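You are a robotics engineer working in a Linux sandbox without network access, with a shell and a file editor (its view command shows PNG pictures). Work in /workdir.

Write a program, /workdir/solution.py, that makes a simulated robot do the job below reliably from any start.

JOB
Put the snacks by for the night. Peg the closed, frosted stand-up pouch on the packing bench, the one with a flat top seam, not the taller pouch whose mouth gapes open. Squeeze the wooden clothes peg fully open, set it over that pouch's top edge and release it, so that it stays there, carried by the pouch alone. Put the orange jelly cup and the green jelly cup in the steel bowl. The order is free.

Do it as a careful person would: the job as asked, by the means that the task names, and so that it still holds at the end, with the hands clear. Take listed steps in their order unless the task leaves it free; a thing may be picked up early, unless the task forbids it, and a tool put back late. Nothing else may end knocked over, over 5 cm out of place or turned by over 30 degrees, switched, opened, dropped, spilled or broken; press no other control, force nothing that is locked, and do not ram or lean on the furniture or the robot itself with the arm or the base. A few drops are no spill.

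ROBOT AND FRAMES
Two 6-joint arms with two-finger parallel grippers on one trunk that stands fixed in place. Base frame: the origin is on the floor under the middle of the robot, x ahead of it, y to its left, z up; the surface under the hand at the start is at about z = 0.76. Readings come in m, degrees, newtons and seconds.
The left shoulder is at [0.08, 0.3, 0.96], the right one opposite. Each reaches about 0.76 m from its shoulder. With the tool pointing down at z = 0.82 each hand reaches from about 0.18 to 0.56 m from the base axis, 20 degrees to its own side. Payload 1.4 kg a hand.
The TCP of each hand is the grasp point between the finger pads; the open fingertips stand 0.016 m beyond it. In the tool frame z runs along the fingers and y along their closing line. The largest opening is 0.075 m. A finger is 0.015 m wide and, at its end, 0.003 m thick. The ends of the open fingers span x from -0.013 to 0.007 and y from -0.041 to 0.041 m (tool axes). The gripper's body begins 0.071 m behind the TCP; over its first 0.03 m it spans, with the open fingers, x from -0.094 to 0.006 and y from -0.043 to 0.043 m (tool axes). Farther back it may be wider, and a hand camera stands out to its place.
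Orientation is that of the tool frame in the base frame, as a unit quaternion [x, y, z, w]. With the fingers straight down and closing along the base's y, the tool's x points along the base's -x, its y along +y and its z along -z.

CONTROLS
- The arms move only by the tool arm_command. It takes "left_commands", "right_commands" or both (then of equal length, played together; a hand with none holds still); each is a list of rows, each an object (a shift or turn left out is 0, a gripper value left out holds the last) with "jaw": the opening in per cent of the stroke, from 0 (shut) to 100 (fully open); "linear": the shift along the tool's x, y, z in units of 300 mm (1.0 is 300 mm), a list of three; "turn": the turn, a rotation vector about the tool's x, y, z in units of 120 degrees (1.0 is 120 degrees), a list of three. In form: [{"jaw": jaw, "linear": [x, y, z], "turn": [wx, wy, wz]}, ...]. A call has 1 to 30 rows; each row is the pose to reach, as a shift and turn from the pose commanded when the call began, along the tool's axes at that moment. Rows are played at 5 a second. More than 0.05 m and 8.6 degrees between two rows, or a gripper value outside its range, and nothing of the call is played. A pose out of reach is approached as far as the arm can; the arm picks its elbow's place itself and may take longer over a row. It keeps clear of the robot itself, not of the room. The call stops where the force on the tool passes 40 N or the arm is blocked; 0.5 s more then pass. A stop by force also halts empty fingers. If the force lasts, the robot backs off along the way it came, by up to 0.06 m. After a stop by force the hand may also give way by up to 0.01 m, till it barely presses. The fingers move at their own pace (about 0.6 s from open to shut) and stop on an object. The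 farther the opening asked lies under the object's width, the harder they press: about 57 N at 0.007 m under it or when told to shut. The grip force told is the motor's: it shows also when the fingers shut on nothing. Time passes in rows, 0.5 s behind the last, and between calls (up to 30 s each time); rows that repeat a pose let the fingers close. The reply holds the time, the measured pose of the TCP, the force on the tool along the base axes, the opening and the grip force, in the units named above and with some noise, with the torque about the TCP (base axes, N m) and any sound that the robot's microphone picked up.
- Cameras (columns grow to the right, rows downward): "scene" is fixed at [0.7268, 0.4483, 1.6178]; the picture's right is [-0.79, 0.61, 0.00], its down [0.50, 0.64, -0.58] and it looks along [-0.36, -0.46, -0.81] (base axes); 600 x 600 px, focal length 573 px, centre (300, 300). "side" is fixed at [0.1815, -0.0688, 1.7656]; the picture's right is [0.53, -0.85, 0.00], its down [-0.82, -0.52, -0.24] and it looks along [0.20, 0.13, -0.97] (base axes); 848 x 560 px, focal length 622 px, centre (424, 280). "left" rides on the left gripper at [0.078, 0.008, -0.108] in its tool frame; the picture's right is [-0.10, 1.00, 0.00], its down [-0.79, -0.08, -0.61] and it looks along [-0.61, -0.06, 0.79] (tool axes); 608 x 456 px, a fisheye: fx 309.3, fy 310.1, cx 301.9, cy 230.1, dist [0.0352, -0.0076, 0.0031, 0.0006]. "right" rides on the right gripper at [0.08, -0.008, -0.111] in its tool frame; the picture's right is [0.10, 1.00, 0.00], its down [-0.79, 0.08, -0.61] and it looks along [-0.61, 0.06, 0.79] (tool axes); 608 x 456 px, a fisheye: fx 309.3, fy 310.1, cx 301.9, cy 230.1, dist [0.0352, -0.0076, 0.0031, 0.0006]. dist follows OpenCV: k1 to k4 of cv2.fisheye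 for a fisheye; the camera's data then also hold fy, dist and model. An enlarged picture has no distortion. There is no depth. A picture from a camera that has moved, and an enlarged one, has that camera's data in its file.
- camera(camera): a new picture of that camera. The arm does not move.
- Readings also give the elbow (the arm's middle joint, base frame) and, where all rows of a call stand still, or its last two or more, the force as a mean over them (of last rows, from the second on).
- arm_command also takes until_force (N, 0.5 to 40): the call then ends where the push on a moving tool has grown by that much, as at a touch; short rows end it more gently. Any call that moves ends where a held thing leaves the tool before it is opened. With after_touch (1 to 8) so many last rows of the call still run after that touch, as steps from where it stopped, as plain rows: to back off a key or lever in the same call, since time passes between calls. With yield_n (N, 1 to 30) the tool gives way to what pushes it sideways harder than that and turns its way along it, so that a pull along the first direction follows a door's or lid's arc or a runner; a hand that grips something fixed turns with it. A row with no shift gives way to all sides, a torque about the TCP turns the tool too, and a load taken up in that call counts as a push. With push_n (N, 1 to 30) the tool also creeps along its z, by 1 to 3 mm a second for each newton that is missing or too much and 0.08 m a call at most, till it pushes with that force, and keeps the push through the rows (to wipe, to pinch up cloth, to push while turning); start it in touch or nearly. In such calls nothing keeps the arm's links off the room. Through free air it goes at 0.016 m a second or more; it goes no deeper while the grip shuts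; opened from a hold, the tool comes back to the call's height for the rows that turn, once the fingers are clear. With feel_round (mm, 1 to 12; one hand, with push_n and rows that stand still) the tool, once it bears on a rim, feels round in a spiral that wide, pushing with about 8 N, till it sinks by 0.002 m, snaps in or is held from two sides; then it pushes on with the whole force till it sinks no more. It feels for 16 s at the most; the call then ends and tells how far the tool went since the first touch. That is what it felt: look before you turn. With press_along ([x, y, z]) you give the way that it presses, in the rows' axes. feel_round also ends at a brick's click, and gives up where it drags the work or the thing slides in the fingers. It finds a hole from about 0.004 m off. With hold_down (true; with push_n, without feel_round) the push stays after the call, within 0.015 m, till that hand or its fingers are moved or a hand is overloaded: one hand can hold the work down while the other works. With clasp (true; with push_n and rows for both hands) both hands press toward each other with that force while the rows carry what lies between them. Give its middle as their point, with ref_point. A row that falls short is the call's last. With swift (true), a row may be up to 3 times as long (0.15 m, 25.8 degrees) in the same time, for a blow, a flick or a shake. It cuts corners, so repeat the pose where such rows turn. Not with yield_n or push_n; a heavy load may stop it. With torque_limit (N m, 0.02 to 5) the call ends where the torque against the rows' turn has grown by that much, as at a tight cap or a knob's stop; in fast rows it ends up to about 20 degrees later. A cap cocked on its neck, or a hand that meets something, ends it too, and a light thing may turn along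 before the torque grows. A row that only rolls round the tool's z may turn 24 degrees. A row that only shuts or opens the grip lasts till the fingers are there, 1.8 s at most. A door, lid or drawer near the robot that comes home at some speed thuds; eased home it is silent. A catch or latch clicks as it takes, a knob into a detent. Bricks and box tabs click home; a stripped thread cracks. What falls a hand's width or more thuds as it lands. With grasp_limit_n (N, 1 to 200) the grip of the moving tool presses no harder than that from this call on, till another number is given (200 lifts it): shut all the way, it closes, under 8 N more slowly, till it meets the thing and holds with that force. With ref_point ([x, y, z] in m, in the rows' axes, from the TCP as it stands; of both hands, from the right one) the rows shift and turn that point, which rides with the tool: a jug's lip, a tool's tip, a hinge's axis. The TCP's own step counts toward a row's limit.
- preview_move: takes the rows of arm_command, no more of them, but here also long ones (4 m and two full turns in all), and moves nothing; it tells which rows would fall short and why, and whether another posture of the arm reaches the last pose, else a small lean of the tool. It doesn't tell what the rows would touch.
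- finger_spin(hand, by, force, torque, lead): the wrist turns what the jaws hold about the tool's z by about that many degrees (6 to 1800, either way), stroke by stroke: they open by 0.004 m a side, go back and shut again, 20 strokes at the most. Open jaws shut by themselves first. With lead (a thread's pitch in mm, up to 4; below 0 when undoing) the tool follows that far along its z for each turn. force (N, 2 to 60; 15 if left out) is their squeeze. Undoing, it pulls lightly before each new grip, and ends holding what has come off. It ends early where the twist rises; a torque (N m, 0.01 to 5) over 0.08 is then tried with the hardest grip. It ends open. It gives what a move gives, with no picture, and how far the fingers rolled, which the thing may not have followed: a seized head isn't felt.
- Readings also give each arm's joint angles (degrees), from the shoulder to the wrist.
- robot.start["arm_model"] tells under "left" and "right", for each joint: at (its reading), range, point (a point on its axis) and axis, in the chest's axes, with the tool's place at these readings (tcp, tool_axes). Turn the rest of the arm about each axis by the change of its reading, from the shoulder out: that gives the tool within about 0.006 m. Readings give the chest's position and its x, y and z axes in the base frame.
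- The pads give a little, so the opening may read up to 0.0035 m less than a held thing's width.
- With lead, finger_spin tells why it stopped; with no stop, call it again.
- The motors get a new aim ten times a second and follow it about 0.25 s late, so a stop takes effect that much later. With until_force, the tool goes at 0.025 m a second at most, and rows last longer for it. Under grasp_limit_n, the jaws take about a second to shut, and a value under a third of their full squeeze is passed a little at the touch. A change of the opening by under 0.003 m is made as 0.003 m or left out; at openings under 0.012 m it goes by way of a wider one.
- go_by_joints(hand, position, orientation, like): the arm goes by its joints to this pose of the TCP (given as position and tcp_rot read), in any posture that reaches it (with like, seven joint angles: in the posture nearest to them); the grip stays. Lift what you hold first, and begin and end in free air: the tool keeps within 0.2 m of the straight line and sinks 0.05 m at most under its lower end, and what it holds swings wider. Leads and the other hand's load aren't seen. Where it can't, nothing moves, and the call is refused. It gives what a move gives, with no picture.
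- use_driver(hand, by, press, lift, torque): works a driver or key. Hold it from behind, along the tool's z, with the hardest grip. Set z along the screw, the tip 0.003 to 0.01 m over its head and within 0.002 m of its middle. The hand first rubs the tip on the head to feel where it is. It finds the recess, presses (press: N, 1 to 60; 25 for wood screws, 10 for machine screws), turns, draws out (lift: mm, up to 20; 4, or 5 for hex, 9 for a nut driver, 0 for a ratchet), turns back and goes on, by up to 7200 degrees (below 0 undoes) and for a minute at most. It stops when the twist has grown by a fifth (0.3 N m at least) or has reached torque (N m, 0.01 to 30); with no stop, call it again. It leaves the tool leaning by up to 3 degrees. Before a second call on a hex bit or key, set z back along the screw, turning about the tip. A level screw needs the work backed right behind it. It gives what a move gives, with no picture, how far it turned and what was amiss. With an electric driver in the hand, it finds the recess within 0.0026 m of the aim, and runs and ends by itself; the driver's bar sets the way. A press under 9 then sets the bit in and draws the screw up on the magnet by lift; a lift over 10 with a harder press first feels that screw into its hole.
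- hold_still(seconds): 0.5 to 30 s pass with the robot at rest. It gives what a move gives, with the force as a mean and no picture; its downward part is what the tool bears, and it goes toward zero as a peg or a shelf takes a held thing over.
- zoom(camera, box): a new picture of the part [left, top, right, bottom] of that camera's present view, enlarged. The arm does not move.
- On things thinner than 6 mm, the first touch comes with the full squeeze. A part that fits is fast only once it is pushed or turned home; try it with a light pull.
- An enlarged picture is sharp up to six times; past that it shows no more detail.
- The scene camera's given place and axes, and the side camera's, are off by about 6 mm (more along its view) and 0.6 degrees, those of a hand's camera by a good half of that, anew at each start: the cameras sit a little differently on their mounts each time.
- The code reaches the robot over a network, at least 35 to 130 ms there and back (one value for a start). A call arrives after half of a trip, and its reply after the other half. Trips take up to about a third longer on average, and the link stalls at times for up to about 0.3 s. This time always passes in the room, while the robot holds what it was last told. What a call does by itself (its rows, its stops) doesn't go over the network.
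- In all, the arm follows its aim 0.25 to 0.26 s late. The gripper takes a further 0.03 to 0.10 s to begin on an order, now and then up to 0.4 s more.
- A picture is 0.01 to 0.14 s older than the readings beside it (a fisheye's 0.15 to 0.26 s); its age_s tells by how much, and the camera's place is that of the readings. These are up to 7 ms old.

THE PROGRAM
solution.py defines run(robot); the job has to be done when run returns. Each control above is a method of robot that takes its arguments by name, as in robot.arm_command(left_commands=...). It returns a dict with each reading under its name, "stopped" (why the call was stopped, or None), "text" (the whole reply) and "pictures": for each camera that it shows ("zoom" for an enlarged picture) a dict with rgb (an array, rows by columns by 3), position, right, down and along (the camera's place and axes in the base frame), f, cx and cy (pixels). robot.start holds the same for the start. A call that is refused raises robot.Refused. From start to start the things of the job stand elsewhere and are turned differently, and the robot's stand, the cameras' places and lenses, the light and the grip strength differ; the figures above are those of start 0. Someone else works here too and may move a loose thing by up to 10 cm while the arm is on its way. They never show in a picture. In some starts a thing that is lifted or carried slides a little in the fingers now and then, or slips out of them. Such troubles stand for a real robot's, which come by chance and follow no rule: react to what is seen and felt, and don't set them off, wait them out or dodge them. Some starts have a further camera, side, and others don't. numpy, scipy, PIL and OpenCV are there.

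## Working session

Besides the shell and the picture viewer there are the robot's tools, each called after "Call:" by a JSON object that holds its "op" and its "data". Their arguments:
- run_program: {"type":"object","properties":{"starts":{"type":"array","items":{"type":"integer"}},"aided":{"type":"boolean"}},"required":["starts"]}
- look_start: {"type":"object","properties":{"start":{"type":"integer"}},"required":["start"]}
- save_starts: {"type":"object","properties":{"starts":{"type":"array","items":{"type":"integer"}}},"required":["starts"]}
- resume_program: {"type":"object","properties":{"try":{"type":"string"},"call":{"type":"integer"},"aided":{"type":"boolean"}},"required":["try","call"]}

Start 0 reads:
time: 0.0
left_position: [0.3973, 0.2991, 0.8851]
left_tcp_rot: [0.005, 1.0, 0.003, 0.001]
left_contact_force: [0.3, -0.3, 0.6]
left_torque: [-0.01, 0.0, 0.0]
left_width: 0.075
left_grasp_force: 0.0
left_joint angles: [0.3, 26.7, 0.0, 93.2, 60.0, 90.3, -0.3]
left_elbow: [0.1991, 0.2989, 1.196]
right_position: [0.394, -0.3026, 0.8848]
right_tcp_rot: [0.001, 1.0, -0.003, -0.006]
right_contact_force: [-0.4, -0.2, -0.1]
right_torque: [-0.01, 0.02, 0.02]
right_width: 0.075
right_grasp_force: 0.1
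right_joint angles: [-0.3, 26.8, 0.0, 93.3, 60.6, 90.3, -0.2]
right_elbow: [0.1991, -0.3009, 1.196]
chest position: [-0.0, -0.0002, 0.96]
chest axes: [[1.0, 0.0, 0.0], [0.0, 1.0, 0.0], [0.0, 0.0, 1.0]]
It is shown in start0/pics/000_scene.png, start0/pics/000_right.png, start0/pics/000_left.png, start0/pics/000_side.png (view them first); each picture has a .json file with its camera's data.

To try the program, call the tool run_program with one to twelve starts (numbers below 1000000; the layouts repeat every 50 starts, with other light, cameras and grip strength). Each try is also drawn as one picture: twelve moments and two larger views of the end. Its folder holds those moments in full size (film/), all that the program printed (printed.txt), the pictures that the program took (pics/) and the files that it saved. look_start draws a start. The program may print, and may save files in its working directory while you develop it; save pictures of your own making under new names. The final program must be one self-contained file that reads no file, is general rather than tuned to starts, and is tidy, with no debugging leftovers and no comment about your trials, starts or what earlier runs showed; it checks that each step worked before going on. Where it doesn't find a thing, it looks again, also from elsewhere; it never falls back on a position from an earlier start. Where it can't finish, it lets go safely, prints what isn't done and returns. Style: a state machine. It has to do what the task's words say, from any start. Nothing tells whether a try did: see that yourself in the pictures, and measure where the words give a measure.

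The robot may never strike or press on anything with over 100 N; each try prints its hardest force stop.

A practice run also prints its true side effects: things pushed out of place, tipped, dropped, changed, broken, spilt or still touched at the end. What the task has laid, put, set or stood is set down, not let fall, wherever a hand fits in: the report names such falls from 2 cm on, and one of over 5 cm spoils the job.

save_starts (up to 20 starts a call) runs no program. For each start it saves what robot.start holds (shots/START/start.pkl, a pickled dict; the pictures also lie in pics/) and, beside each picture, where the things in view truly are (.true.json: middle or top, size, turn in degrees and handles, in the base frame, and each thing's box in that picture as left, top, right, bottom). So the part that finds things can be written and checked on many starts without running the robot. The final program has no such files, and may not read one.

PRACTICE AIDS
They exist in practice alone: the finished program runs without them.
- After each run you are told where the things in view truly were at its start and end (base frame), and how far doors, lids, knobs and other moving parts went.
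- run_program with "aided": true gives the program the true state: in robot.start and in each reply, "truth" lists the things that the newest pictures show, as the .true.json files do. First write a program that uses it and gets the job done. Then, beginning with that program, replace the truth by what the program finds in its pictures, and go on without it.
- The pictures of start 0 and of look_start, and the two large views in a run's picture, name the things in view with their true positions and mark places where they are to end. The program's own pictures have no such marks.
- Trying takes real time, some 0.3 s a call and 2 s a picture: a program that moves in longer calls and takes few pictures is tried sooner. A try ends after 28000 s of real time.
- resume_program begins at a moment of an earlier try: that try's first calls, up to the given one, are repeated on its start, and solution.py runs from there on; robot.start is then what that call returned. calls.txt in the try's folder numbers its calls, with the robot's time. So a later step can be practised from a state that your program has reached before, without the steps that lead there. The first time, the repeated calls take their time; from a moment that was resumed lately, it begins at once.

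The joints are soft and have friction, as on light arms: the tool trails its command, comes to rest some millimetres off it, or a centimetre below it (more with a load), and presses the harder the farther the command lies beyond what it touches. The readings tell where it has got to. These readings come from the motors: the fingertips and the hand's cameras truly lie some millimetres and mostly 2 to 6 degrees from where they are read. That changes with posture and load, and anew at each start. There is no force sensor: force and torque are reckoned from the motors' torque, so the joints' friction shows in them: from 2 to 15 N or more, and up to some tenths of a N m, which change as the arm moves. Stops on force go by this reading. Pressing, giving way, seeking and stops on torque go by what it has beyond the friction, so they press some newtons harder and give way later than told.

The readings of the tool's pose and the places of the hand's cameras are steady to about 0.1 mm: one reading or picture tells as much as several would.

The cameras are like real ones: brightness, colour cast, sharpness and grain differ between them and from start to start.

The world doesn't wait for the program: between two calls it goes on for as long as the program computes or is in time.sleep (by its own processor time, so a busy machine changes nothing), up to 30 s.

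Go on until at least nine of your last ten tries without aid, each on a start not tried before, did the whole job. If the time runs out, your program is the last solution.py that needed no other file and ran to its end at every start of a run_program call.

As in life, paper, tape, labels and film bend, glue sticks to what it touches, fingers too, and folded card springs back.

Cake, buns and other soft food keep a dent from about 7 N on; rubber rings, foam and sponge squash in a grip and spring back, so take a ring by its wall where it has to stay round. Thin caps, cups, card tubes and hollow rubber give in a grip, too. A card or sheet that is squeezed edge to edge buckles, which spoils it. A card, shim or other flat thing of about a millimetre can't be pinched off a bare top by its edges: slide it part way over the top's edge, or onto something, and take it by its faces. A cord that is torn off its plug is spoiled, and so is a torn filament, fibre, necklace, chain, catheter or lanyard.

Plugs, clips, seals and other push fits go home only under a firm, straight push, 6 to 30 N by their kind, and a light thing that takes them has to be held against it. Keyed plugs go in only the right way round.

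```bash
cd /workdir; ls -laR . | head -60; cat start0/pics/*.json; nproc; free -g; python3 -c "import cv2,scipy,numpy,sys;print(sys.version,cv2.__version__,scipy.__version__,numpy.__version__)"; pip list 2>/dev/null
```

```text
.:
total 16
drwxr-xr-x  4 agent agent 4096 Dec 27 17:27 .
drwxr-xr-x 22 root  root  4096 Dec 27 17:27 ..
drwxr-xr-x  2 agent agent 4096 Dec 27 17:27 pics
drwxr-xr-x  3 agent agent 4096 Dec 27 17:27 start0

./pics:
total 8
drwxr-xr-x 2 agent agent 4096 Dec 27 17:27 .
drwxr-xr-x 4 agent agent 4096 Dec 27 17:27 ..

./start0:
total 12
drwxr-xr-x 3 agent agent 4096 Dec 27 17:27 .
drwxr-xr-x 4 agent agent 4096 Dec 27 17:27 ..
drwxr-xr-x 2 agent agent 4096 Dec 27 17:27 pics

./start0/pics:
total 2092
drwxr-xr-x 2 agent agent   4096 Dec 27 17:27 .
drwxr-xr-x 3 agent agent   4096 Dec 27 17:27 ..
-rw-r--r-- 1 agent agent    274 Jan  1  1970 000_left.json
-rw-r--r-- 1 agent agent 408772 Jan  1  1970 000_left.png
-rw-r--r-- 1 agent agent    273 Jan  1  1970 000_right.json
-rw-r--r-- 1 agent agent 386640 Jan  1  1970 000_right.png
-rw-r--r-- 1 agent agent    198 Jan  1  1970 000_scene.json
-rw-r--r-- 1 agent agent 561588 Jan  1  1970 000_scene.png
-rw-r--r-- 1 agent agent    199 Jan  1  1970 000_side.json
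-rw-r--r-- 1 agent agent 752298 Jan  1  1970 000_side.png
{"position": [0.3188, 0.3069, 0.9921], "right": [0.108, 0.9941, 0.0071], "down": [0.7851, -0.0896, 0.6129], "along": [0.6099, -0.0606, -0.7902], "f": 309.3, "cx": 301.9, "cy": 230.1, "fy": 310.1, "dist": [0.0352, -0.0076, 0.0031, 0.0006], "model": "fisheye", "age_s": 0.226}{"position": [0.3144, -0.3098, 0.9959], "right": [-0.097, 0.9953, -0.003], "down": [0.7952, 0.0793, 0.6012], "along": [0.5986, 0.0559, -0.799], "f": 309.3, "cx": 301.9, "cy": 230.1, "fy": 310.1, "dist": [0.0352, -0.0076, 0.0031, 0.0006], "model": "fisheye", "age_s": 0.173}{"position": [0.7268, 0.4483, 1.6178], "right": [-0.7886, 0.6149, 0.0], "down": [0.4993, 0.6405, -0.5835], "along": [-0.3588, -0.4602, -0.8121], "f": 572.6, "cx": 300.0, "cy": 300.0, "age_s": 0.121}{"position": [0.1815, -0.0688, 1.7656], "right": [0.5336, -0.8457, 0.0], "down": [-0.8216, -0.5184, -0.2374], "along": [0.2008, 0.1267, -0.9714], "f": 622.2, "cx": 424.0, "cy": 280.0, "age_s": 0.099}2
               total        used        free      shared  buff/cache   available
Mem:               3           0           3           0           0           3
Swap:              0           0           0
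3.13.15 (main, Aug  5 2026, 12:25:43) [GCC 15.3.0] 4.12.0 1.16.1 2.3.5
```

View /workdir/start0/pics/000_scene.png

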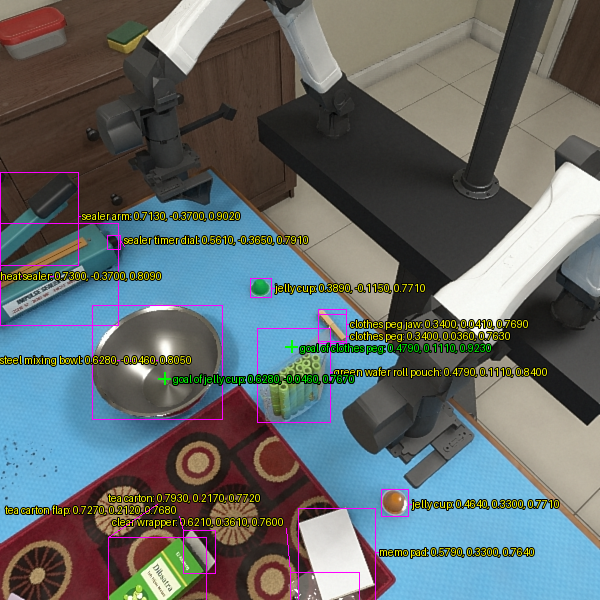

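View /workdir/start0/pics/000_side.png

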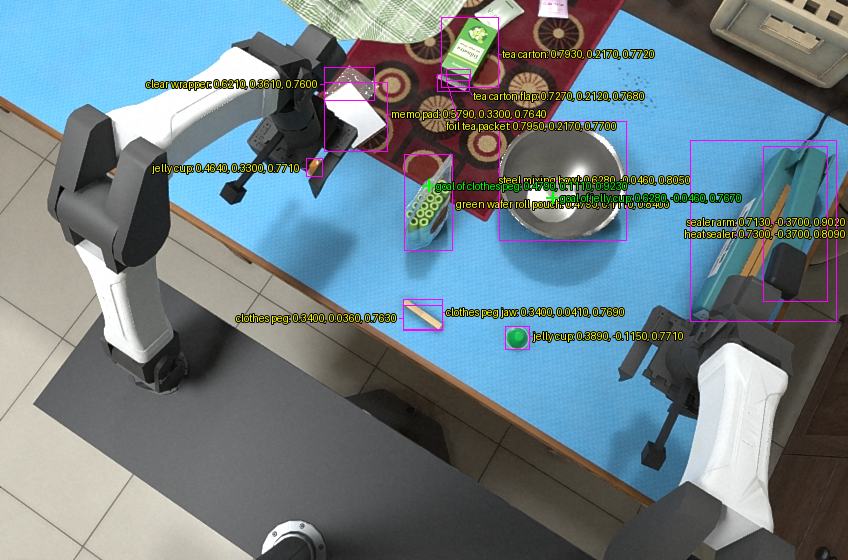

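View /workdir/start0/pics/000_left.png

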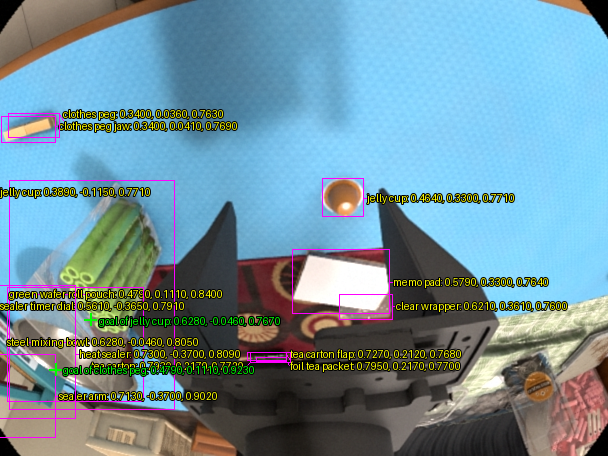

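View /workdir/start0/pics/000_right.png

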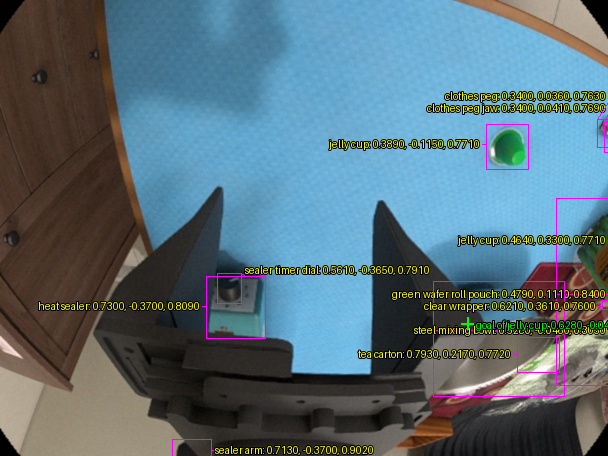

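Call:
{"op": "save_starts", "data": {"starts": [0,1,2,3,4,5,6,7,8,9,10,11,12,13,14,15,16,17,18,19]}}

```text
shots/0: start.pkl, pics/000_scene.true.json, pics/000_right.true.json, pics/000_left.true.json, pics/000_side.true.json
shots/1: start.pkl, pics/000_scene.true.json, pics/000_right.true.json, pics/000_left.true.json, pics/000_side.true.json
shots/2: start.pkl, pics/000_scene.true.json, pics/000_right.true.json, pics/000_left.true.json, pics/000_side.true.json
shots/3: start.pkl, pics/000_scene.true.json, pics/000_right.true.json, pics/000_left.true.json, pics/000_side.true.json
shots/4: start.pkl, pics/000_scene.true.json, pics/000_right.true.json, pics/000_left.true.json, pics/000_side.true.json
shots/5: start.pkl, pics/000_scene.true.json, pics/000_right.true.json, pics/000_left.true.json, pics/000_side.true.json
shots/6: start.pkl, pics/000_scene.true.json, pics/000_right.true.json, pics/000_left.true.json, pics/000_side.true.json
shots/7: start.pkl, pics/000_scene.true.json, pics/000_right.true.json, pics/000_left.true.json, pics/000_side.true.json
shots/8: start.pkl, pics/000_scene.true.json, pics/000_right.true.json, pics/000_left.true.json, pics/000_side.true.json
shots/9: start.pkl, pics/000_scene.true.json, pics/000_right.true.json, pics/000_left.true.json, pics/000_side.true.json
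shots/10: start.pkl, pics/000_scene.true.json, pics/000_right.true.json, pics/000_left.true.json, pics/000_side.true.json
shots/11: start.pkl, pics/000_scene.true.json, pics/000_right.true.json, pics/000_left.true.json, pics/000_side.true.json
shots/12: start.pkl, pics/000_scene.true.json, pics/000_right.true.json, pics/000_left.true.json, pics/000_side.true.json
shots/13: start.pkl, pics/000_scene.true.json, pics/000_right.true.json, pics/000_left.true.json, pics/000_side.true.json
shots/14: start.pkl, pics/000_scene.true.json, pics/000_right.true.json, pics/000_left.true.json, pics/000_side.true.json
shots/15: start.pkl, pics/000_scene.true.json, pics/000_right.true.json, pics/000_left.true.json, pics/000_side.true.json
shots/16: start.pkl, pics/000_scene.true.json, pics/000_right.true.json, pics/000_left.true.json, pics/000_side.true.json
shots/17: start.pkl, pics/000_scene.true.json, pics/000_right.true.json, pics/000_left.true.json, pics/000_side.true.json
shots/18: start.pkl, pics/000_scene.true.json, pics/000_right.true.json, pics/000_left.true.json, pics/000_side.true.json
shots/19: start.pkl, pics/000_scene.true.json, pics/000_right.true.json, pics/000_left.true.json, pics/000_side.true.json
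```

```bash
cd /workdir; ls shots/0 shots/0/pics; cat shots/0/pics/000_scene.true.json; echo; python3 -c "
import pickle
d=pickle.load(open('shots/0/start.pkl','rb'))
for k,v in d.items():
    if k=='pictures':
        for c,p in v.items(): print(c,{a:(b if a!='rgb' else b.shape) for a,b in p.items()})
    else: print(k,repr(v))
"
```

```text
shots/0:
pics
start.pkl

shots/0/pics:
000_left.json
000_left.png
000_left.true.json
000_right.json
000_right.png
000_right.true.json
000_scene.json
000_scene.png
000_scene.true.json
000_side.json
000_side.png
000_side.true.json
{"time_s": 0.0, "things": [{"name": "clothes peg jaw", "centre": [0.34, 0.041, 0.769], "moves": "turns", "axis": [1.0, -0.06, 0.0], "pivot": [0.34, 0.036, 0.766], "now": -0.0, "shut_open": [0.0, 12.0], "box": [318, 309, 346, 341]}, {"name": "clothes peg", "centre": [0.34, 0.036, 0.763], "size": [0.072, 0.01, 0.006], "yaw": 86.0, "tilt": 0, "foot_top_z": [0.76, 0.766], "box": [318, 314, 346, 343]}, {"name": "green wafer roll pouch", "centre": [0.479, 0.111, 0.84], "size": [0.13, 0.047, 0.16], "yaw": -2.0, "tilt": 0, "foot_top_z": [0.76, 0.92], "box": [257, 328, 330, 422]}, {"name": "jelly cup", "centre": [0.464, 0.33, 0.771], "size": [0.035, 0.035, 0.023], "yaw": -63.0, "tilt": 0, "foot_top_z": [0.76, 0.783], "box": [381, 489, 408, 516]}, {"name": "steel mixing bowl", "centre": [0.628, -0.046, 0.805], "size": [0.2, 0.197, 0.09], "yaw": 6.0, "tilt": 0, "foot_top_z": [0.76, 0.85], "box": [92, 305, 222, 419]}, {"name": "jelly cup", "centre": [0.389, -0.115, 0.771], "size": [0.035, 0.035, 0.023], "yaw": -42.0, "tilt": 0, "foot_top_z": [0.76, 0.783], "box": [250, 278, 271, 297]}, {"name": "sealer timer dial", "centre": [0.561, -0.365, 0.791], "moves": "turns", "axis": [1.0, 0.0, 0.0], "pivot": [0.569, -0.365, 0.791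], "now": 0.0, "shut_open": [0.0, 240.0], "box": [107, 235, 120, 249]}, {"name": "memo pad", "centre": [0.579, 0.33, 0.764], "size": [0.108, 0.074, 0.008], "yaw": -110.0, "tilt": 0, "foot_top_z": [0.76, 0.769], "box": [298, 508, 375, 600]}, {"name": "clear wrapper", "centre": [0.621, 0.361, 0.76], "corners": [[0.662, 0.391, 0.76], [0.588, 0.399, 0.76], [0.58, 0.33, 0.76], [0.655, 0.322, 0.76]], "top_z": 0.761, "own_corners": [[0.588, 0.399, 0.76], [0.58, 0.33, 0.76], [0.655, 0.322, 0.76], [0.662, 0.391, 0.76]], "lies_open": 1.0, "box": [290, 572, 359, 600]}, {"name": "sealer arm", "centre": [0.713, -0.37, 0.902], "moves": "turns", "axis": [0.0, -1.0, 0.0], "pivot": [0.87, -0.37, 0.846], "now": -0.0, "shut_open": [0.0, 20.0], "box": [0, 172, 78, 265]}, {"name": "heat sealer", "centre": [0.73, -0.37, 0.809], "size": [0.08, 0.32, 0.098], "yaw": -90.0, "tilt": 0, "foot_top_z": [0.76, 0.858], "box": [0, 223, 118, 325]}, {"name": "tea carton flap", "centre": [0.727, 0.212, 0.768], "moves": "turns", "axis": [0.07, -1.0, 0.0], "pivot": [0.737, 0.213, 0.761], "now": 52.0, "shut_open": [0.0, 88.0], "box": [183, 530, 215, 573]}, {"name": "foil tea packet", "centre": [0.795, 0.217, 0.77], "size": [0.05, 0.098, 0.017], "yaw": 94.0, "tilt": 0, "foot_top_z": [0.761, 0.778]}, {"name": "tea carton", "centre": [0.793, 0.217, 0.772], "size": [0.058, 0.112, 0.024], "yaw": 94.0, "tilt": 0, "foot_top_z": [0.76, 0.784], "box": [108, 537, 206, 600]}]}
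stopped None
text 'time: 0.0\nleft_position: [0.3973, 0.2991, 0.8851]\nleft_tcp_rot: [0.005, 1.0, 0.003, 0.001]\nleft_contact_force: [0.3, -0.3, 0.6]\nleft_torque: [-0.01, 0.0, 0.0]\nleft_width: 0.075\nleft_grasp_force: 0.0\nleft_joint angles: [0.3, 26.7, 0.0, 93.2, 60.0, 90.3, -0.3]\nleft_elbow: [0.1991, 0.2989, 1.196]\nright_position: [0.394, -0.3026, 0.8848]\nright_tcp_rot: [0.001, 1.0, -0.003, -0.006]\nright_contact_force: [-0.4, -0.2, -0.1]\nright_torque: [-0.01, 0.02, 0.02]\nright_width: 0.075\nright_grasp_force: 0.1\nright_joint angles: [-0.3, 26.8, 0.0, 93.3, 60.6, 90.3, -0.2]\nright_elbow: [0.1991, -0.3009, 1.196]\nchest position: [-0.0, -0.0002, 0.96]\nchest axes: [[1.0, 0.0, 0.0], [0.0, 1.0, 0.0], [0.0, 0.0, 1.0]]'
time 0.0
left_position [0.3973, 0.2991, 0.8851]
left_tcp_rot [0.005, 1.0, 0.003, 0.001]
left_contact_force [0.3, -0.3, 0.6]
left_torque [-0.01, 0.0, 0.0]
left_width 0.075
left_grasp_force 0.0
left_joint angles [0.3, 26.7, 0.0, 93.2, 60.0, 90.3, -0.3]
left_elbow [0.1991, 0.2989, 1.196]
right_position [0.394, -0.3026, 0.8848]
right_tcp_rot [0.001, 1.0, -0.003, -0.006]
right_contact_force [-0.4, -0.2, -0.1]
right_torque [-0.01, 0.02, 0.02]
right_width 0.075
right_grasp_force 0.1
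right_joint angles [-0.3, 26.8, 0.0, 93.3, 60.6, 90.3, -0.2]
right_elbow [0.1991, -0.3009, 1.196]
chest position [-0.0, -0.0002, 0.96]
chest axes [[1.0, 0.0, 0.0], [0.0, 1.0, 0.0], [0.0, 0.0, 1.0]]
scene {'position': array([0.7268, 0.4483, 1.6178]), 'right': array([-0.7886,  0.6149,  0.    ]), 'down': array([ 0.4993,  0.6405, -0.5835]), 'along': array([-0.3588, -0.4602, -0.8121]), 'f': 572.6, 'cx': 300.0, 'cy': 300.0, 'age_s': 0.121, 'rgb': (600, 600, 3)}
right {'position': array([ 0.3144, -0.3098,  0.9959]), 'right': array([-0.097 ,  0.9953, -0.003 ]), 'down': array([0.7952, 0.0793, 0.6012]), 'along': array([ 0.5986,  0.0559, -0.799 ]), 'f': 309.3, 'cx': 301.9, 'cy': 230.1, 'fy': 310.1, 'dist': array([ 0.0352, -0.0076,  0.0031,  0.0006]), 'model': 'fisheye', 'age_s': 0.173, 'rgb': (456, 608, 3)}
left {'position': array([0.3188, 0.3069, 0.9921]), 'right': array([0.108 , 0.9941, 0.0071]), 'down': array([ 0.7851, -0.0896,  0.6129]), 'along': array([ 0.6099, -0.0606, -0.7902]), 'f': 309.3, 'cx': 301.9, 'cy': 230.1, 'fy': 310.1, 'dist': array([ 0.0352, -0.0076,  0.0031,  0.0006]), 'model': 'fisheye', 'age_s': 0.226, 'rgb': (456, 608, 3)}
side {'position': array([ 0.1815, -0.0688,  1.7656]), 'right': array([ 0.5336, -0.8457,  0.    ]), 'down': array([-0.8216, -0.5184, -0.2374]), 'along': array([ 0.2008,  0.1267, -0.9714]), 'f': 622.2, 'cx': 424.0, 'cy': 280.0, 'age_s': 0.099, 'rgb': (560, 848, 3)}
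arm_model {'left': {'at': [0.32, 26.71, 0.0, 93.23, 59.95, 90.33, -0.31], 'range': [[-148.0, 173.0], [-88.0, 118.0], [0.0, 0.0], [2.0, 175.0], [-88.0, 88.0], [2.0, 178.0], [-118.0, 118.0]], 'point': [[0.06, 0.3, -0.0409], [0.08, 0.2999, 0.0], [0.08, 0.2999, 0.0], [0.1987, 0.2992, 0.2358], [0.4409, 0.2979, 0.1655], [0.4805, 0.2977, 0.0916], [0.4411, 0.2981, 0.0562]], 'axis': [[0.0, 0.0, -1.0], [0.0055, 1.0, 0.0], [0.0, 0.0, 0.0], [0.0055, 1.0, 0.0], [0.0055, 1.0, 0.0], [1.0, -0.0055, 0.0018], [-0.0019, -0.0058, 1.0]], 'slides': [False, False, False, False, False, False, False], 'tcp': [0.3974, 0.2993, -0.0749], 'tool_axes': [[-0.9999, 0.0109, -0.0018], [0.0109, 0.9999, 0.0059], [0.0019, 0.0058, -1.0]]}, 'right': {'at': [-0.27, 26.82, 0.0, 93.32, 60.6, 90.31, -0.22], 'range': [[-148.0, 173.0], [-88.0, 118.0], [0.0, 0.0], [2.0, 175.0], [-88.0, 88.0], [2.0, 178.0], [-118.0, 118.0]], 'point': [[0.06, -0.3, -0.0409], [0.08, -0.3001, 0.0], [0.08, -0.3001, 0.0], [0.1991, -0.3006, 0.2356], [0.4411, -0.3018, 0.1645], [0.4796, -0.302, 0.09], [0.4397, -0.302, 0.0552]], 'axis': [[0.0, 0.0, 1.0], [0.0048, 1.0, 0.0], [0.0, 0.0, 0.0], [0.0048, 1.0, 0.0], [0.0048, 1.0, 0.0], [-0.9999, 0.0048, 0.013], [-0.013, -0.0054, -0.9999]], 'slides': [False, False, False, False, False, False, False], 'tcp': [0.394, -0.3027, -0.0752], 'tool_axes': [[-0.9999, 0.001, 0.013], [0.0009, 1.0, -0.0054], [-0.013, -0.0054, -0.9999]]}}
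```

```bash
cd /workdir; cat > mont.py <<'E'
import sys,cv2,numpy as np
def mont(ims,cols,out,w=None):
    if w: ims=[cv2.resize(i,(w,int(i.shape[0]*w/i.shape[1])),interpolation=cv2.INTER_AREA) for i in ims]
    H=max(i.shape[0] for i in ims);W=max(i.shape[1] for i in ims)
    rows=(len(ims)+cols-1)//cols
    M=np.zeros((H*rows,W*cols,3),np.uint8)
    for k,i in enumerate(ims):
        r,c=divmod(k,cols);M[r*H:r*H+i.shape[0],c*W:c*W+i.shape[1]]=i
    cv2.imwrite(out,M)
if __name__=='__main__':
    out=sys.argv[1];cols=int(sys.argv[2]);w=int(sys.argv[3])
    ims=[]
    for f in sys.argv[4:]:
        i=cv2.imread(f)
        if w: i=cv2.resize(i,(w,int(i.shape[0]*w/i.shape[1])),interpolation=cv2.INTER_AREA if w<i.shape[1] else cv2.INTER_CUBIC)
        cv2.putText(i,'/'.join(f.replace('/pics','').split('/')[-2:])[-34:],(4,14),0,0.45,(0,0,0),3);cv2.putText(i,'/'.join(f.replace('/pics','').split('/')[-2:])[-34:],(4,14),0,0.45,(0,255,255),1)
        ims.append(i)
    mont(ims,cols,out)
E
mkdir -p v; python3 mont.py v/a.png 3 600 shots/{1,2,3,4,5,6}/pics/000_scene.png; python3 mont.py v/b.png 3 600 shots/{7,8,9,10,11,12}/pics/000_scene.png
python3 - <<'E'
import json,glob,pickle
for s in range(20):
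    th={}
    for f in glob.glob(f'shots/{s}/pics/*.true.json'):
        for t in json.load(open(f))['things']:
            th[(t['name'],tuple(t['centre']))]=t
    d=pickle.load(open(f'shots/{s}/start.pkl','rb'))
    print('==',s,list(d['pictures']),d['pictures']['scene']['position'],d['left_position'],d['right_position'])
    for (n,c),t in sorted(th.items()):
        if any(k in n for k in('peg','pouch','jelly','bowl')): print('  ',n,c,t.get('size'),t.get('yaw'),t.get('tilt'),t.get('axis'))
    print('   others:',sorted(set(n for n,c in th if not any(k in n for k in('peg','pouch','jelly','bowl')))))
E
```

```text
== 0 ['scene', 'right', 'left', 'side'] [0.7268 0.4483 1.6178] [0.3973, 0.2991, 0.8851] [0.394, -0.3026, 0.8848]
   clothes peg (0.34, 0.036, 0.763) [0.072, 0.01, 0.006] 86.0 0 None
   clothes peg jaw (0.34, 0.041, 0.769) None None None [1.0, -0.06, 0.0]
   green wafer roll pouch (0.479, 0.111, 0.84) [0.13, 0.047, 0.16] -2.0 0 None
   jelly cup (0.389, -0.115, 0.771) [0.035, 0.035, 0.023] -42.0 0 None
   jelly cup (0.464, 0.33, 0.771) [0.035, 0.035, 0.023] -63.0 0 None
   steel mixing bowl (0.628, -0.046, 0.805) [0.2, 0.197, 0.09] 6.0 0 None
   others: ['clear wrapper', 'foil tea packet', 'heat sealer', 'memo pad', 'sealer arm', 'sealer timer dial', 'tea carton', 'tea carton flap']
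== 1 ['scene', 'right', 'left', 'side'] [ 1.0359 -0.4619  1.4289] [0.3972, 0.2991, 0.8885] [0.3969, -0.3027, 0.8868]
   clothes peg (0.331, 0.1, 0.763) [0.072, 0.01, 0.006] -82.0 0 None
   clothes peg jaw (0.332, 0.095, 0.769) None None None [-0.99, -0.13, 0.0]
   green wafer roll pouch (0.551, 0.14, 0.84) [0.13, 0.047, 0.16] -61.0 0 None
   jelly cup (0.386, -0.029, 0.771) [0.035, 0.035, 0.023] 100.0 0 None
   jelly cup (0.439, 0.164, 0.771) [0.035, 0.035, 0.023] -100.0 0 None
   steel mixing bowl (0.634, -0.133, 0.805) [0.2, 0.197, 0.09] 24.0 0 None
   others: ['clear wrapper', 'heat sealer', 'memo pad', 'sealer arm', 'sealer timer dial', 'tea carton flap']
== 2 ['scene', 'right', 'left', 'side'] [ 1.0769 -0.5529  1.9431] [0.3975, 0.3017, 0.8859] [0.3987, -0.3007, 0.8849]
   clothes peg (0.346, -0.039, 0.763) [0.072, 0.01, 0.006] 107.0 0 None
   clothes peg jaw (0.345, -0.034, 0.769) None None None [0.96, 0.3, 0.0]
   green wafer roll pouch (0.472, 0.147, 0.84) [0.13, 0.047, 0.16] -160.0 0 None
   jelly cup (0.359, 0.264, 0.771) [0.035, 0.035, 0.023] -56.0 0 None
   jelly cup (0.453, -0.053, 0.771) [0.035, 0.035, 0.023] -3.0 0 None
   steel mixing bowl (0.7, -0.151, 0.805) [0.2, 0.197, 0.09] -155.0 0 None
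   others: ['clear wrapper', 'foil tea packet', 'heat sealer', 'memo pad', 'sealer arm', 'sealer timer dial', 'tea carton', 'tea carton flap']
== 3 ['scene', 'right', 'left', 'side'] [1.0193 0.1185 1.7019] [0.3968, 0.2989, 0.8848] [0.3977, -0.3011, 0.8846]
   clothes peg (0.357, 0.081, 0.763) [0.072, 0.01, 0.006] -47.0 0 None
   clothes peg jaw (0.36, 0.077, 0.769) None None None [-0.73, -0.68, 0.0]
   green wafer roll pouch (0.578, 0.104, 0.84) [0.13, 0.047, 0.16] 11.0 0 None
   jelly cup (0.331, 0.185, 0.771) [0.035, 0.035, 0.023] 170.0 0 None
   jelly cup (0.451, -0.254, 0.771) [0.035, 0.035, 0.023] 132.0 0 None
   steel mixing bowl (0.692, -0.184, 0.805) [0.2, 0.197, 0.09] -106.0 0 None
   others: ['clear wrapper', 'heat sealer', 'memo pad', 'sealer arm', 'sealer timer dial', 'tea carton flap']
== 4 ['scene', 'right', 'left', 'side'] [1.2758 0.2278 1.4367] [0.3976, 0.3, 0.8857] [0.3969, -0.3027, 0.8846]
   clothes peg (0.402, -0.06, 0.763) [0.072, 0.01, 0.006] 71.0 0 None
   clothes peg jaw (0.404, -0.055, 0.769) None None None [0.95, -0.32, 0.0]
   green wafer roll pouch (0.537, 0.041, 0.84) [0.13, 0.047, 0.16] -139.0 0 None
   jelly cup (0.416, 0.087, 0.771) [0.035, 0.035, 0.023] -106.0 0 None
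   jelly cup (0.507, -0.241, 0.771) [0.035, 0.035, 0.023] 6.0 0 None
   steel mixing bowl (0.702, -0.278, 0.805) [0.2, 0.197, 0.09] -27.0 0 None
   others: ['clear wrapper', 'heat sealer', 'memo pad', 'sealer arm', 'sealer timer dial', 'tea carton flap']
== 5 ['scene', 'right', 'left', 'side'] [0.0755 0.3963 1.7504] [0.3965, 0.2984, 0.8848] [0.397, -0.2998, 0.8843]
   clothes peg (0.467, 0.03, 0.763) [0.072, 0.01, 0.006] 18.0 0 None
   clothes peg jaw (0.472, 0.031, 0.769) None None None [0.31, -0.95, 0.0]
   green wafer roll pouch (0.61, 0.075, 0.84) [0.13, 0.047, 0.16] 132.0 0 None
   jelly cup (0.316, 0.002, 0.771) [0.035, 0.035, 0.023] 41.0 0 None
   jelly cup (0.326, -0.157, 0.771) [0.035, 0.035, 0.023] -146.0 0 None
   steel mixing bowl (0.714, -0.252, 0.805) [0.2, 0.197, 0.09] 11.0 0 None
   others: ['clear wrapper', 'heat sealer', 'memo pad', 'sealer arm', 'sealer timer dial', 'tea carton flap']
== 6 ['scene', 'right', 'left', 'side'] [ 1.1471 -0.781   1.7606] [0.3929, 0.3009, 0.8901] [0.3973, -0.2998, 0.8843]
   clothes peg (0.419, 0.018, 0.763) [0.072, 0.01, 0.006] 23.0 0 None
   clothes peg jaw (0.423, 0.02, 0.769) None None None [0.39, -0.92, 0.0]
   green wafer roll pouch (0.594, 0.042, 0.84) [0.13, 0.047, 0.16] -50.0 0 None
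   jelly cup (0.307, 0.014, 0.771) [0.035, 0.035, 0.023] 18.0 0 None
   jelly cup (0.374, -0.091, 0.771) [0.035, 0.035, 0.023] -13.0 0 None
   steel mixing bowl (0.618, -0.262, 0.805) [0.2, 0.197, 0.09] 39.0 0 None
   others: ['clear wrapper', 'heat sealer', 'memo pad', 'sealer arm', 'sealer timer dial', 'tea carton flap']
== 7 ['scene', 'right', 'left', 'side'] [ 0.9163 -0.0566  1.719 ] [0.4, 0.2973, 0.8855] [0.397, -0.3025, 0.8846]
   clothes peg (0.367, 0.071, 0.763) [0.072, 0.01, 0.006] -151.0 0 None
   clothes peg jaw (0.363, 0.069, 0.769) None None None [-0.48, 0.88, 0.0]
   green wafer roll pouch (0.485, 0.106, 0.84) [0.13, 0.047, 0.16] 63.0 0 None
   jelly cup (0.306, 0.134, 0.771) [0.035, 0.035, 0.023] -79.0 0 None
   jelly cup (0.354, -0.072, 0.771) [0.035, 0.035, 0.023] -92.0 0 None
   steel mixing bowl (0.578, -0.192, 0.805) [0.2, 0.197, 0.09] -129.0 0 None
   others: ['clear wrapper', 'foil tea packet', 'heat sealer', 'memo pad', 'sealer arm', 'sealer timer dial', 'tea carton', 'tea carton flap']
== 8 ['scene', 'right', 'left', 'side'] [ 0.9337 -0.742   1.8723] [0.3948, 0.2988, 0.8877] [0.3961, -0.2995, 0.8847]
   clothes peg (0.316, 0.018, 0.763) [0.072, 0.01, 0.006] 21.0 0 None
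   clothes peg jaw (0.32, 0.02, 0.769) None None None [0.36, -0.93, 0.0]
   green wafer roll pouch (0.57, 0.057, 0.84) [0.13, 0.047, 0.16] 125.0 0 None
   jelly cup (0.357, 0.099, 0.771) [0.035, 0.035, 0.023] 71.0 0 None
   jelly cup (0.458, -0.302, 0.771) [0.035, 0.035, 0.023] -19.0 0 None
   steel mixing bowl (0.68, -0.196, 0.805) [0.2, 0.197, 0.09] -1.0 0 None
   others: ['clear wrapper', 'heat sealer', 'memo pad', 'sealer arm', 'sealer timer dial', 'tea carton flap']
== 9 ['scene', 'right', 'left', 'side'] [ 0.787  -0.4124  1.6089] [0.3969, 0.3008, 0.8857] [0.3936, -0.3007, 0.8843]
   clothes peg (0.367, 0.013, 0.763) [0.072, 0.01, 0.006] -95.0 0 None
   clothes peg jaw (0.367, 0.008, 0.769) None None None [-1.0, 0.09, 0.0]
   green wafer roll pouch (0.454, 0.091, 0.84) [0.13, 0.047, 0.16] -46.0 0 None
   jelly cup (0.356, 0.243, 0.771) [0.035, 0.035, 0.023] -25.0 0 None
   jelly cup (0.367, -0.062, 0.771) [0.035, 0.035, 0.023] 54.0 0 None
   steel mixing bowl (0.602, -0.125, 0.805) [0.2, 0.197, 0.09] 83.0 0 None
   others: ['clear wrapper', 'foil tea packet', 'heat sealer', 'memo pad', 'sealer arm', 'sealer timer dial', 'tea carton', 'tea carton flap']
== 10 ['scene', 'right', 'left', 'side'] [0.8155 0.3429 1.6637] [0.3964, 0.2998, 0.8844] [0.396, -0.3007, 0.8842]
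   clothes peg (0.36, -0.07, 0.763) [0.072, 0.01, 0.006] 66.0 0 None
   clothes peg jaw (0.362, -0.066, 0.769) None None None [0.91, -0.41, 0.0]
   green wafer roll pouch (0.492, 0.059, 0.84) [0.13, 0.047, 0.16] 11.0 0 None
   jelly cup (0.444, -0.223, 0.771) [0.035, 0.035, 0.023] 18.0 0 None
   jelly cup (0.457, 0.171, 0.771) [0.035, 0.035, 0.023] -81.0 0 None
   steel mixing bowl (0.63, -0.125, 0.805) [0.2, 0.197, 0.09] -103.0 0 None
   others: ['clear wrapper', 'foil tea packet', 'heat sealer', 'memo pad', 'sealer arm', 'sealer timer dial', 'tea carton', 'tea carton flap']
== 11 ['scene', 'right', 'left', 'side'] [ 1.1004 -0.0327  1.6696] [0.3995, 0.2999, 0.8855] [0.397, -0.3025, 0.8844]
   clothes peg (0.415, 0.041, 0.763) [0.072, 0.01, 0.006] 36.0 0 None
   clothes peg jaw (0.419, 0.044, 0.769) None None None [0.59, -0.8, 0.0]
   green wafer roll pouch (0.54, 0.138, 0.84) [0.13, 0.047, 0.16] -7.0 0 None
   jelly cup (0.464, 0.263, 0.771) [0.035, 0.035, 0.023] -106.0 0 None
   jelly cup (0.482, -0.205, 0.771) [0.035, 0.035, 0.023] 116.0 0 None
   steel mixing bowl (0.705, -0.173, 0.805) [0.2, 0.197, 0.09] -140.0 0 None
   others: ['clear wrapper', 'heat sealer', 'memo pad', 'sealer arm', 'sealer timer dial', 'tea carton flap']
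== 12 ['scene', 'right', 'left', 'side'] [1.0431 0.3187 1.5509] [0.3985, 0.3027, 0.8864] [0.398, -0.2997, 0.8846]
   clothes peg (0.371, 0.009, 0.763) [0.072, 0.01, 0.006] 36.0 0 None
   clothes peg jaw (0.375, 0.012, 0.769) None None None [0.58, -0.81, 0.0]
   green wafer roll pouch (0.493, 0.103, 0.84) [0.13, 0.047, 0.16] 24.0 0 None
   jelly cup (0.338, 0.112, 0.771) [0.035, 0.035, 0.023] 29.0 0 None
   jelly cup (0.447, -0.187, 0.771) [0.035, 0.035, 0.023] 110.0 0 None
   steel mixing bowl (0.616, -0.201, 0.805) [0.2, 0.197, 0.09] 111.0 0 None
   others: ['clear wrapper', 'foil tea packet', 'heat sealer', 'memo pad', 'sealer arm', 'sealer timer dial', 'tea carton', 'tea carton flap']
== 13 ['scene', 'right', 'left', 'side'] [ 1.3152 -0.0781  1.4509] [0.3977, 0.3014, 0.8864] [0.3978, -0.2996, 0.8843]
   clothes peg (0.392, -0.034, 0.763) [0.072, 0.01, 0.006] -71.0 0 None
   clothes peg jaw (0.394, -0.039, 0.769) None None None [-0.95, -0.32, 0.0]
   green wafer roll pouch (0.541, 0.08, 0.84) [0.13, 0.047, 0.16] -28.0 0 None
   jelly cup (0.478, -0.247, 0.771) [0.035, 0.035, 0.023] 105.0 0 None
   jelly cup (0.502, 0.185, 0.771) [0.035, 0.035, 0.023] 155.0 0 None
   steel mixing bowl (0.761, -0.149, 0.805) [0.2, 0.197, 0.09] -120.0 0 None
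   others: ['clear wrapper', 'heat sealer', 'memo pad', 'sealer arm', 'sealer timer dial', 'tea carton flap']
== 14 ['scene', 'right', 'left', 'side'] [ 0.8307 -0.6747  1.5512] [0.3981, 0.2981, 0.8853] [0.3973, -0.3007, 0.8843]
   clothes peg (0.394, -0.076, 0.763) [0.072, 0.01, 0.006] 53.0 0 None
   clothes peg jaw (0.397, -0.072, 0.769) None None None [0.8, -0.6, 0.0]
   green wafer roll pouch (0.611, 0.064, 0.84) [0.13, 0.047, 0.16] 107.0 0 None
   jelly cup (0.481, -0.185, 0.771) [0.035, 0.035, 0.023] -108.0 0 None
   jelly cup (0.508, 0.112, 0.771) [0.035, 0.035, 0.023] -174.0 0 None
   steel mixing bowl (0.722, -0.194, 0.805) [0.2, 0.197, 0.09] 145.0 0 None
   others: ['clear wrapper', 'heat sealer', 'memo pad', 'sealer arm', 'sealer timer dial', 'tea carton flap']
== 15 ['scene', 'right', 'left', 'side'] [ 0.9546 -0.2435  1.7194] [0.3978, 0.2991, 0.8858] [0.3991, -0.302, 0.8845]
   clothes peg (0.4, -0.044, 0.763) [0.072, 0.01, 0.006] 172.0 0 None
   clothes peg jaw (0.395, -0.043, 0.769) None None None [0.15, 0.99, 0.0]
   green wafer roll pouch (0.597, 0.082, 0.84) [0.13, 0.047, 0.16] 99.0 0 None
   jelly cup (0.266, -0.139, 0.771) [0.035, 0.035, 0.023] 14.0 0 None
   jelly cup (0.346, 0.289, 0.771) [0.035, 0.035, 0.023] 157.0 0 None
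   steel mixing bowl (0.67, -0.193, 0.805) [0.2, 0.197, 0.09] 73.0 0 None
   others: ['clear wrapper', 'foil tea packet', 'heat sealer', 'memo pad', 'sealer arm', 'sealer timer dial', 'spiral biscuit', 'tea carton', 'tea carton flap']
== 16 ['scene', 'right', 'left', 'side'] [ 1.1141 -0.2586  1.505 ] [0.397, 0.3003, 0.8852] [0.3988, -0.2999, 0.8848]
   clothes peg (0.425, 0.087, 0.763) [0.072, 0.01, 0.006] 9.0 0 None
   clothes peg jaw (0.43, 0.088, 0.769) None None None [0.15, -0.99, 0.0]
   green wafer roll pouch (0.549, 0.181, 0.84) [0.13, 0.047, 0.16] -66.0 0 None
   jelly cup (0.362, -0.155, 0.771) [0.035, 0.035, 0.023] -140.0 0 None
   jelly cup (0.364, 0.317, 0.771) [0.035, 0.035, 0.023] -86.0 0 None
   steel mixing bowl (0.658, -0.167, 0.805) [0.2, 0.197, 0.09] -7.0 0 None
   others: ['clear wrapper', 'foil tea packet', 'heat sealer', 'memo pad', 'sealer arm', 'sealer timer dial', 'spiral biscuit', 'tea carton', 'tea carton flap']
== 17 ['scene', 'right', 'left', 'side'] [ 0.9515 -0.2274  1.6932] [0.3975, 0.2974, 0.885] [0.3936, -0.3024, 0.8846]
   clothes peg (0.444, 0.057, 0.763) [0.072, 0.01, 0.006] -61.0 0 None
   clothes peg jaw (0.446, 0.053, 0.769) None None None [-0.88, -0.48, 0.0]
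   green wafer roll pouch (0.571, 0.064, 0.84) [0.13, 0.047, 0.16] 60.0 0 None
   jelly cup (0.311, -0.082, 0.771) [0.035, 0.035, 0.023] 146.0 0 None
   jelly cup (0.465, 0.22, 0.771) [0.035, 0.035, 0.023] -48.0 0 None
   steel mixing bowl (0.648, -0.15, 0.805) [0.2, 0.197, 0.09] -145.0 0 None
   others: ['clear wrapper', 'foil tea packet', 'heat sealer', 'memo pad', 'sealer arm', 'sealer timer dial', 'tea carton', 'tea carton flap']
== 18 ['scene', 'right', 'left', 'side'] [ 1.2267 -0.1165  1.6195] [0.3979, 0.2988, 0.8858] [0.3978, -0.3024, 0.8848]
   clothes peg (0.412, -0.039, 0.763) [0.072, 0.01, 0.006] -31.0 0 None
   clothes peg jaw (0.416, -0.041, 0.769) None None None [-0.51, -0.86, 0.0]
   green wafer roll pouch (0.536, 0.065, 0.84) [0.13, 0.047, 0.16] 71.0 0 None
   jelly cup (0.365, 0.192, 0.771) [0.035, 0.035, 0.023] 28.0 0 None
   jelly cup (0.438, -0.099, 0.771) [0.035, 0.035, 0.023] 165.0 0 None
   steel mixing bowl (0.752, -0.238, 0.805) [0.2, 0.197, 0.09] -132.0 0 None
   others: ['clear wrapper', 'heat sealer', 'memo pad', 'sealer arm', 'sealer timer dial', 'tea carton flap']
== 19 ['scene', 'right', 'left', 'side'] [ 0.8825 -0.5318  1.5978] [0.3978, 0.2975, 0.8854] [0.3976, -0.2996, 0.8849]
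   clothes peg (0.451, 0.042, 0.763) [0.072, 0.01, 0.006] -154.0 0 None
   clothes peg jaw (0.447, 0.04, 0.769) None None None [-0.44, 0.9, 0.0]
   green wafer roll pouch (0.554, 0.132, 0.84) [0.13, 0.047, 0.16] 96.0 0 None
   jelly cup (0.358, 0.133, 0.771) [0.035, 0.035, 0.023] -118.0 0 None
   jelly cup (0.433, -0.022, 0.771) [0.035, 0.035, 0.023] 2.0 0 None
   steel mixing bowl (0.704, -0.132, 0.805) [0.2, 0.197, 0.09] 143.0 0 None
   others: ['clear wrapper', 'foil tea packet', 'heat sealer', 'memo pad', 'sealer arm', 'sealer timer dial', 'tea carton', 'tea carton flap']
```

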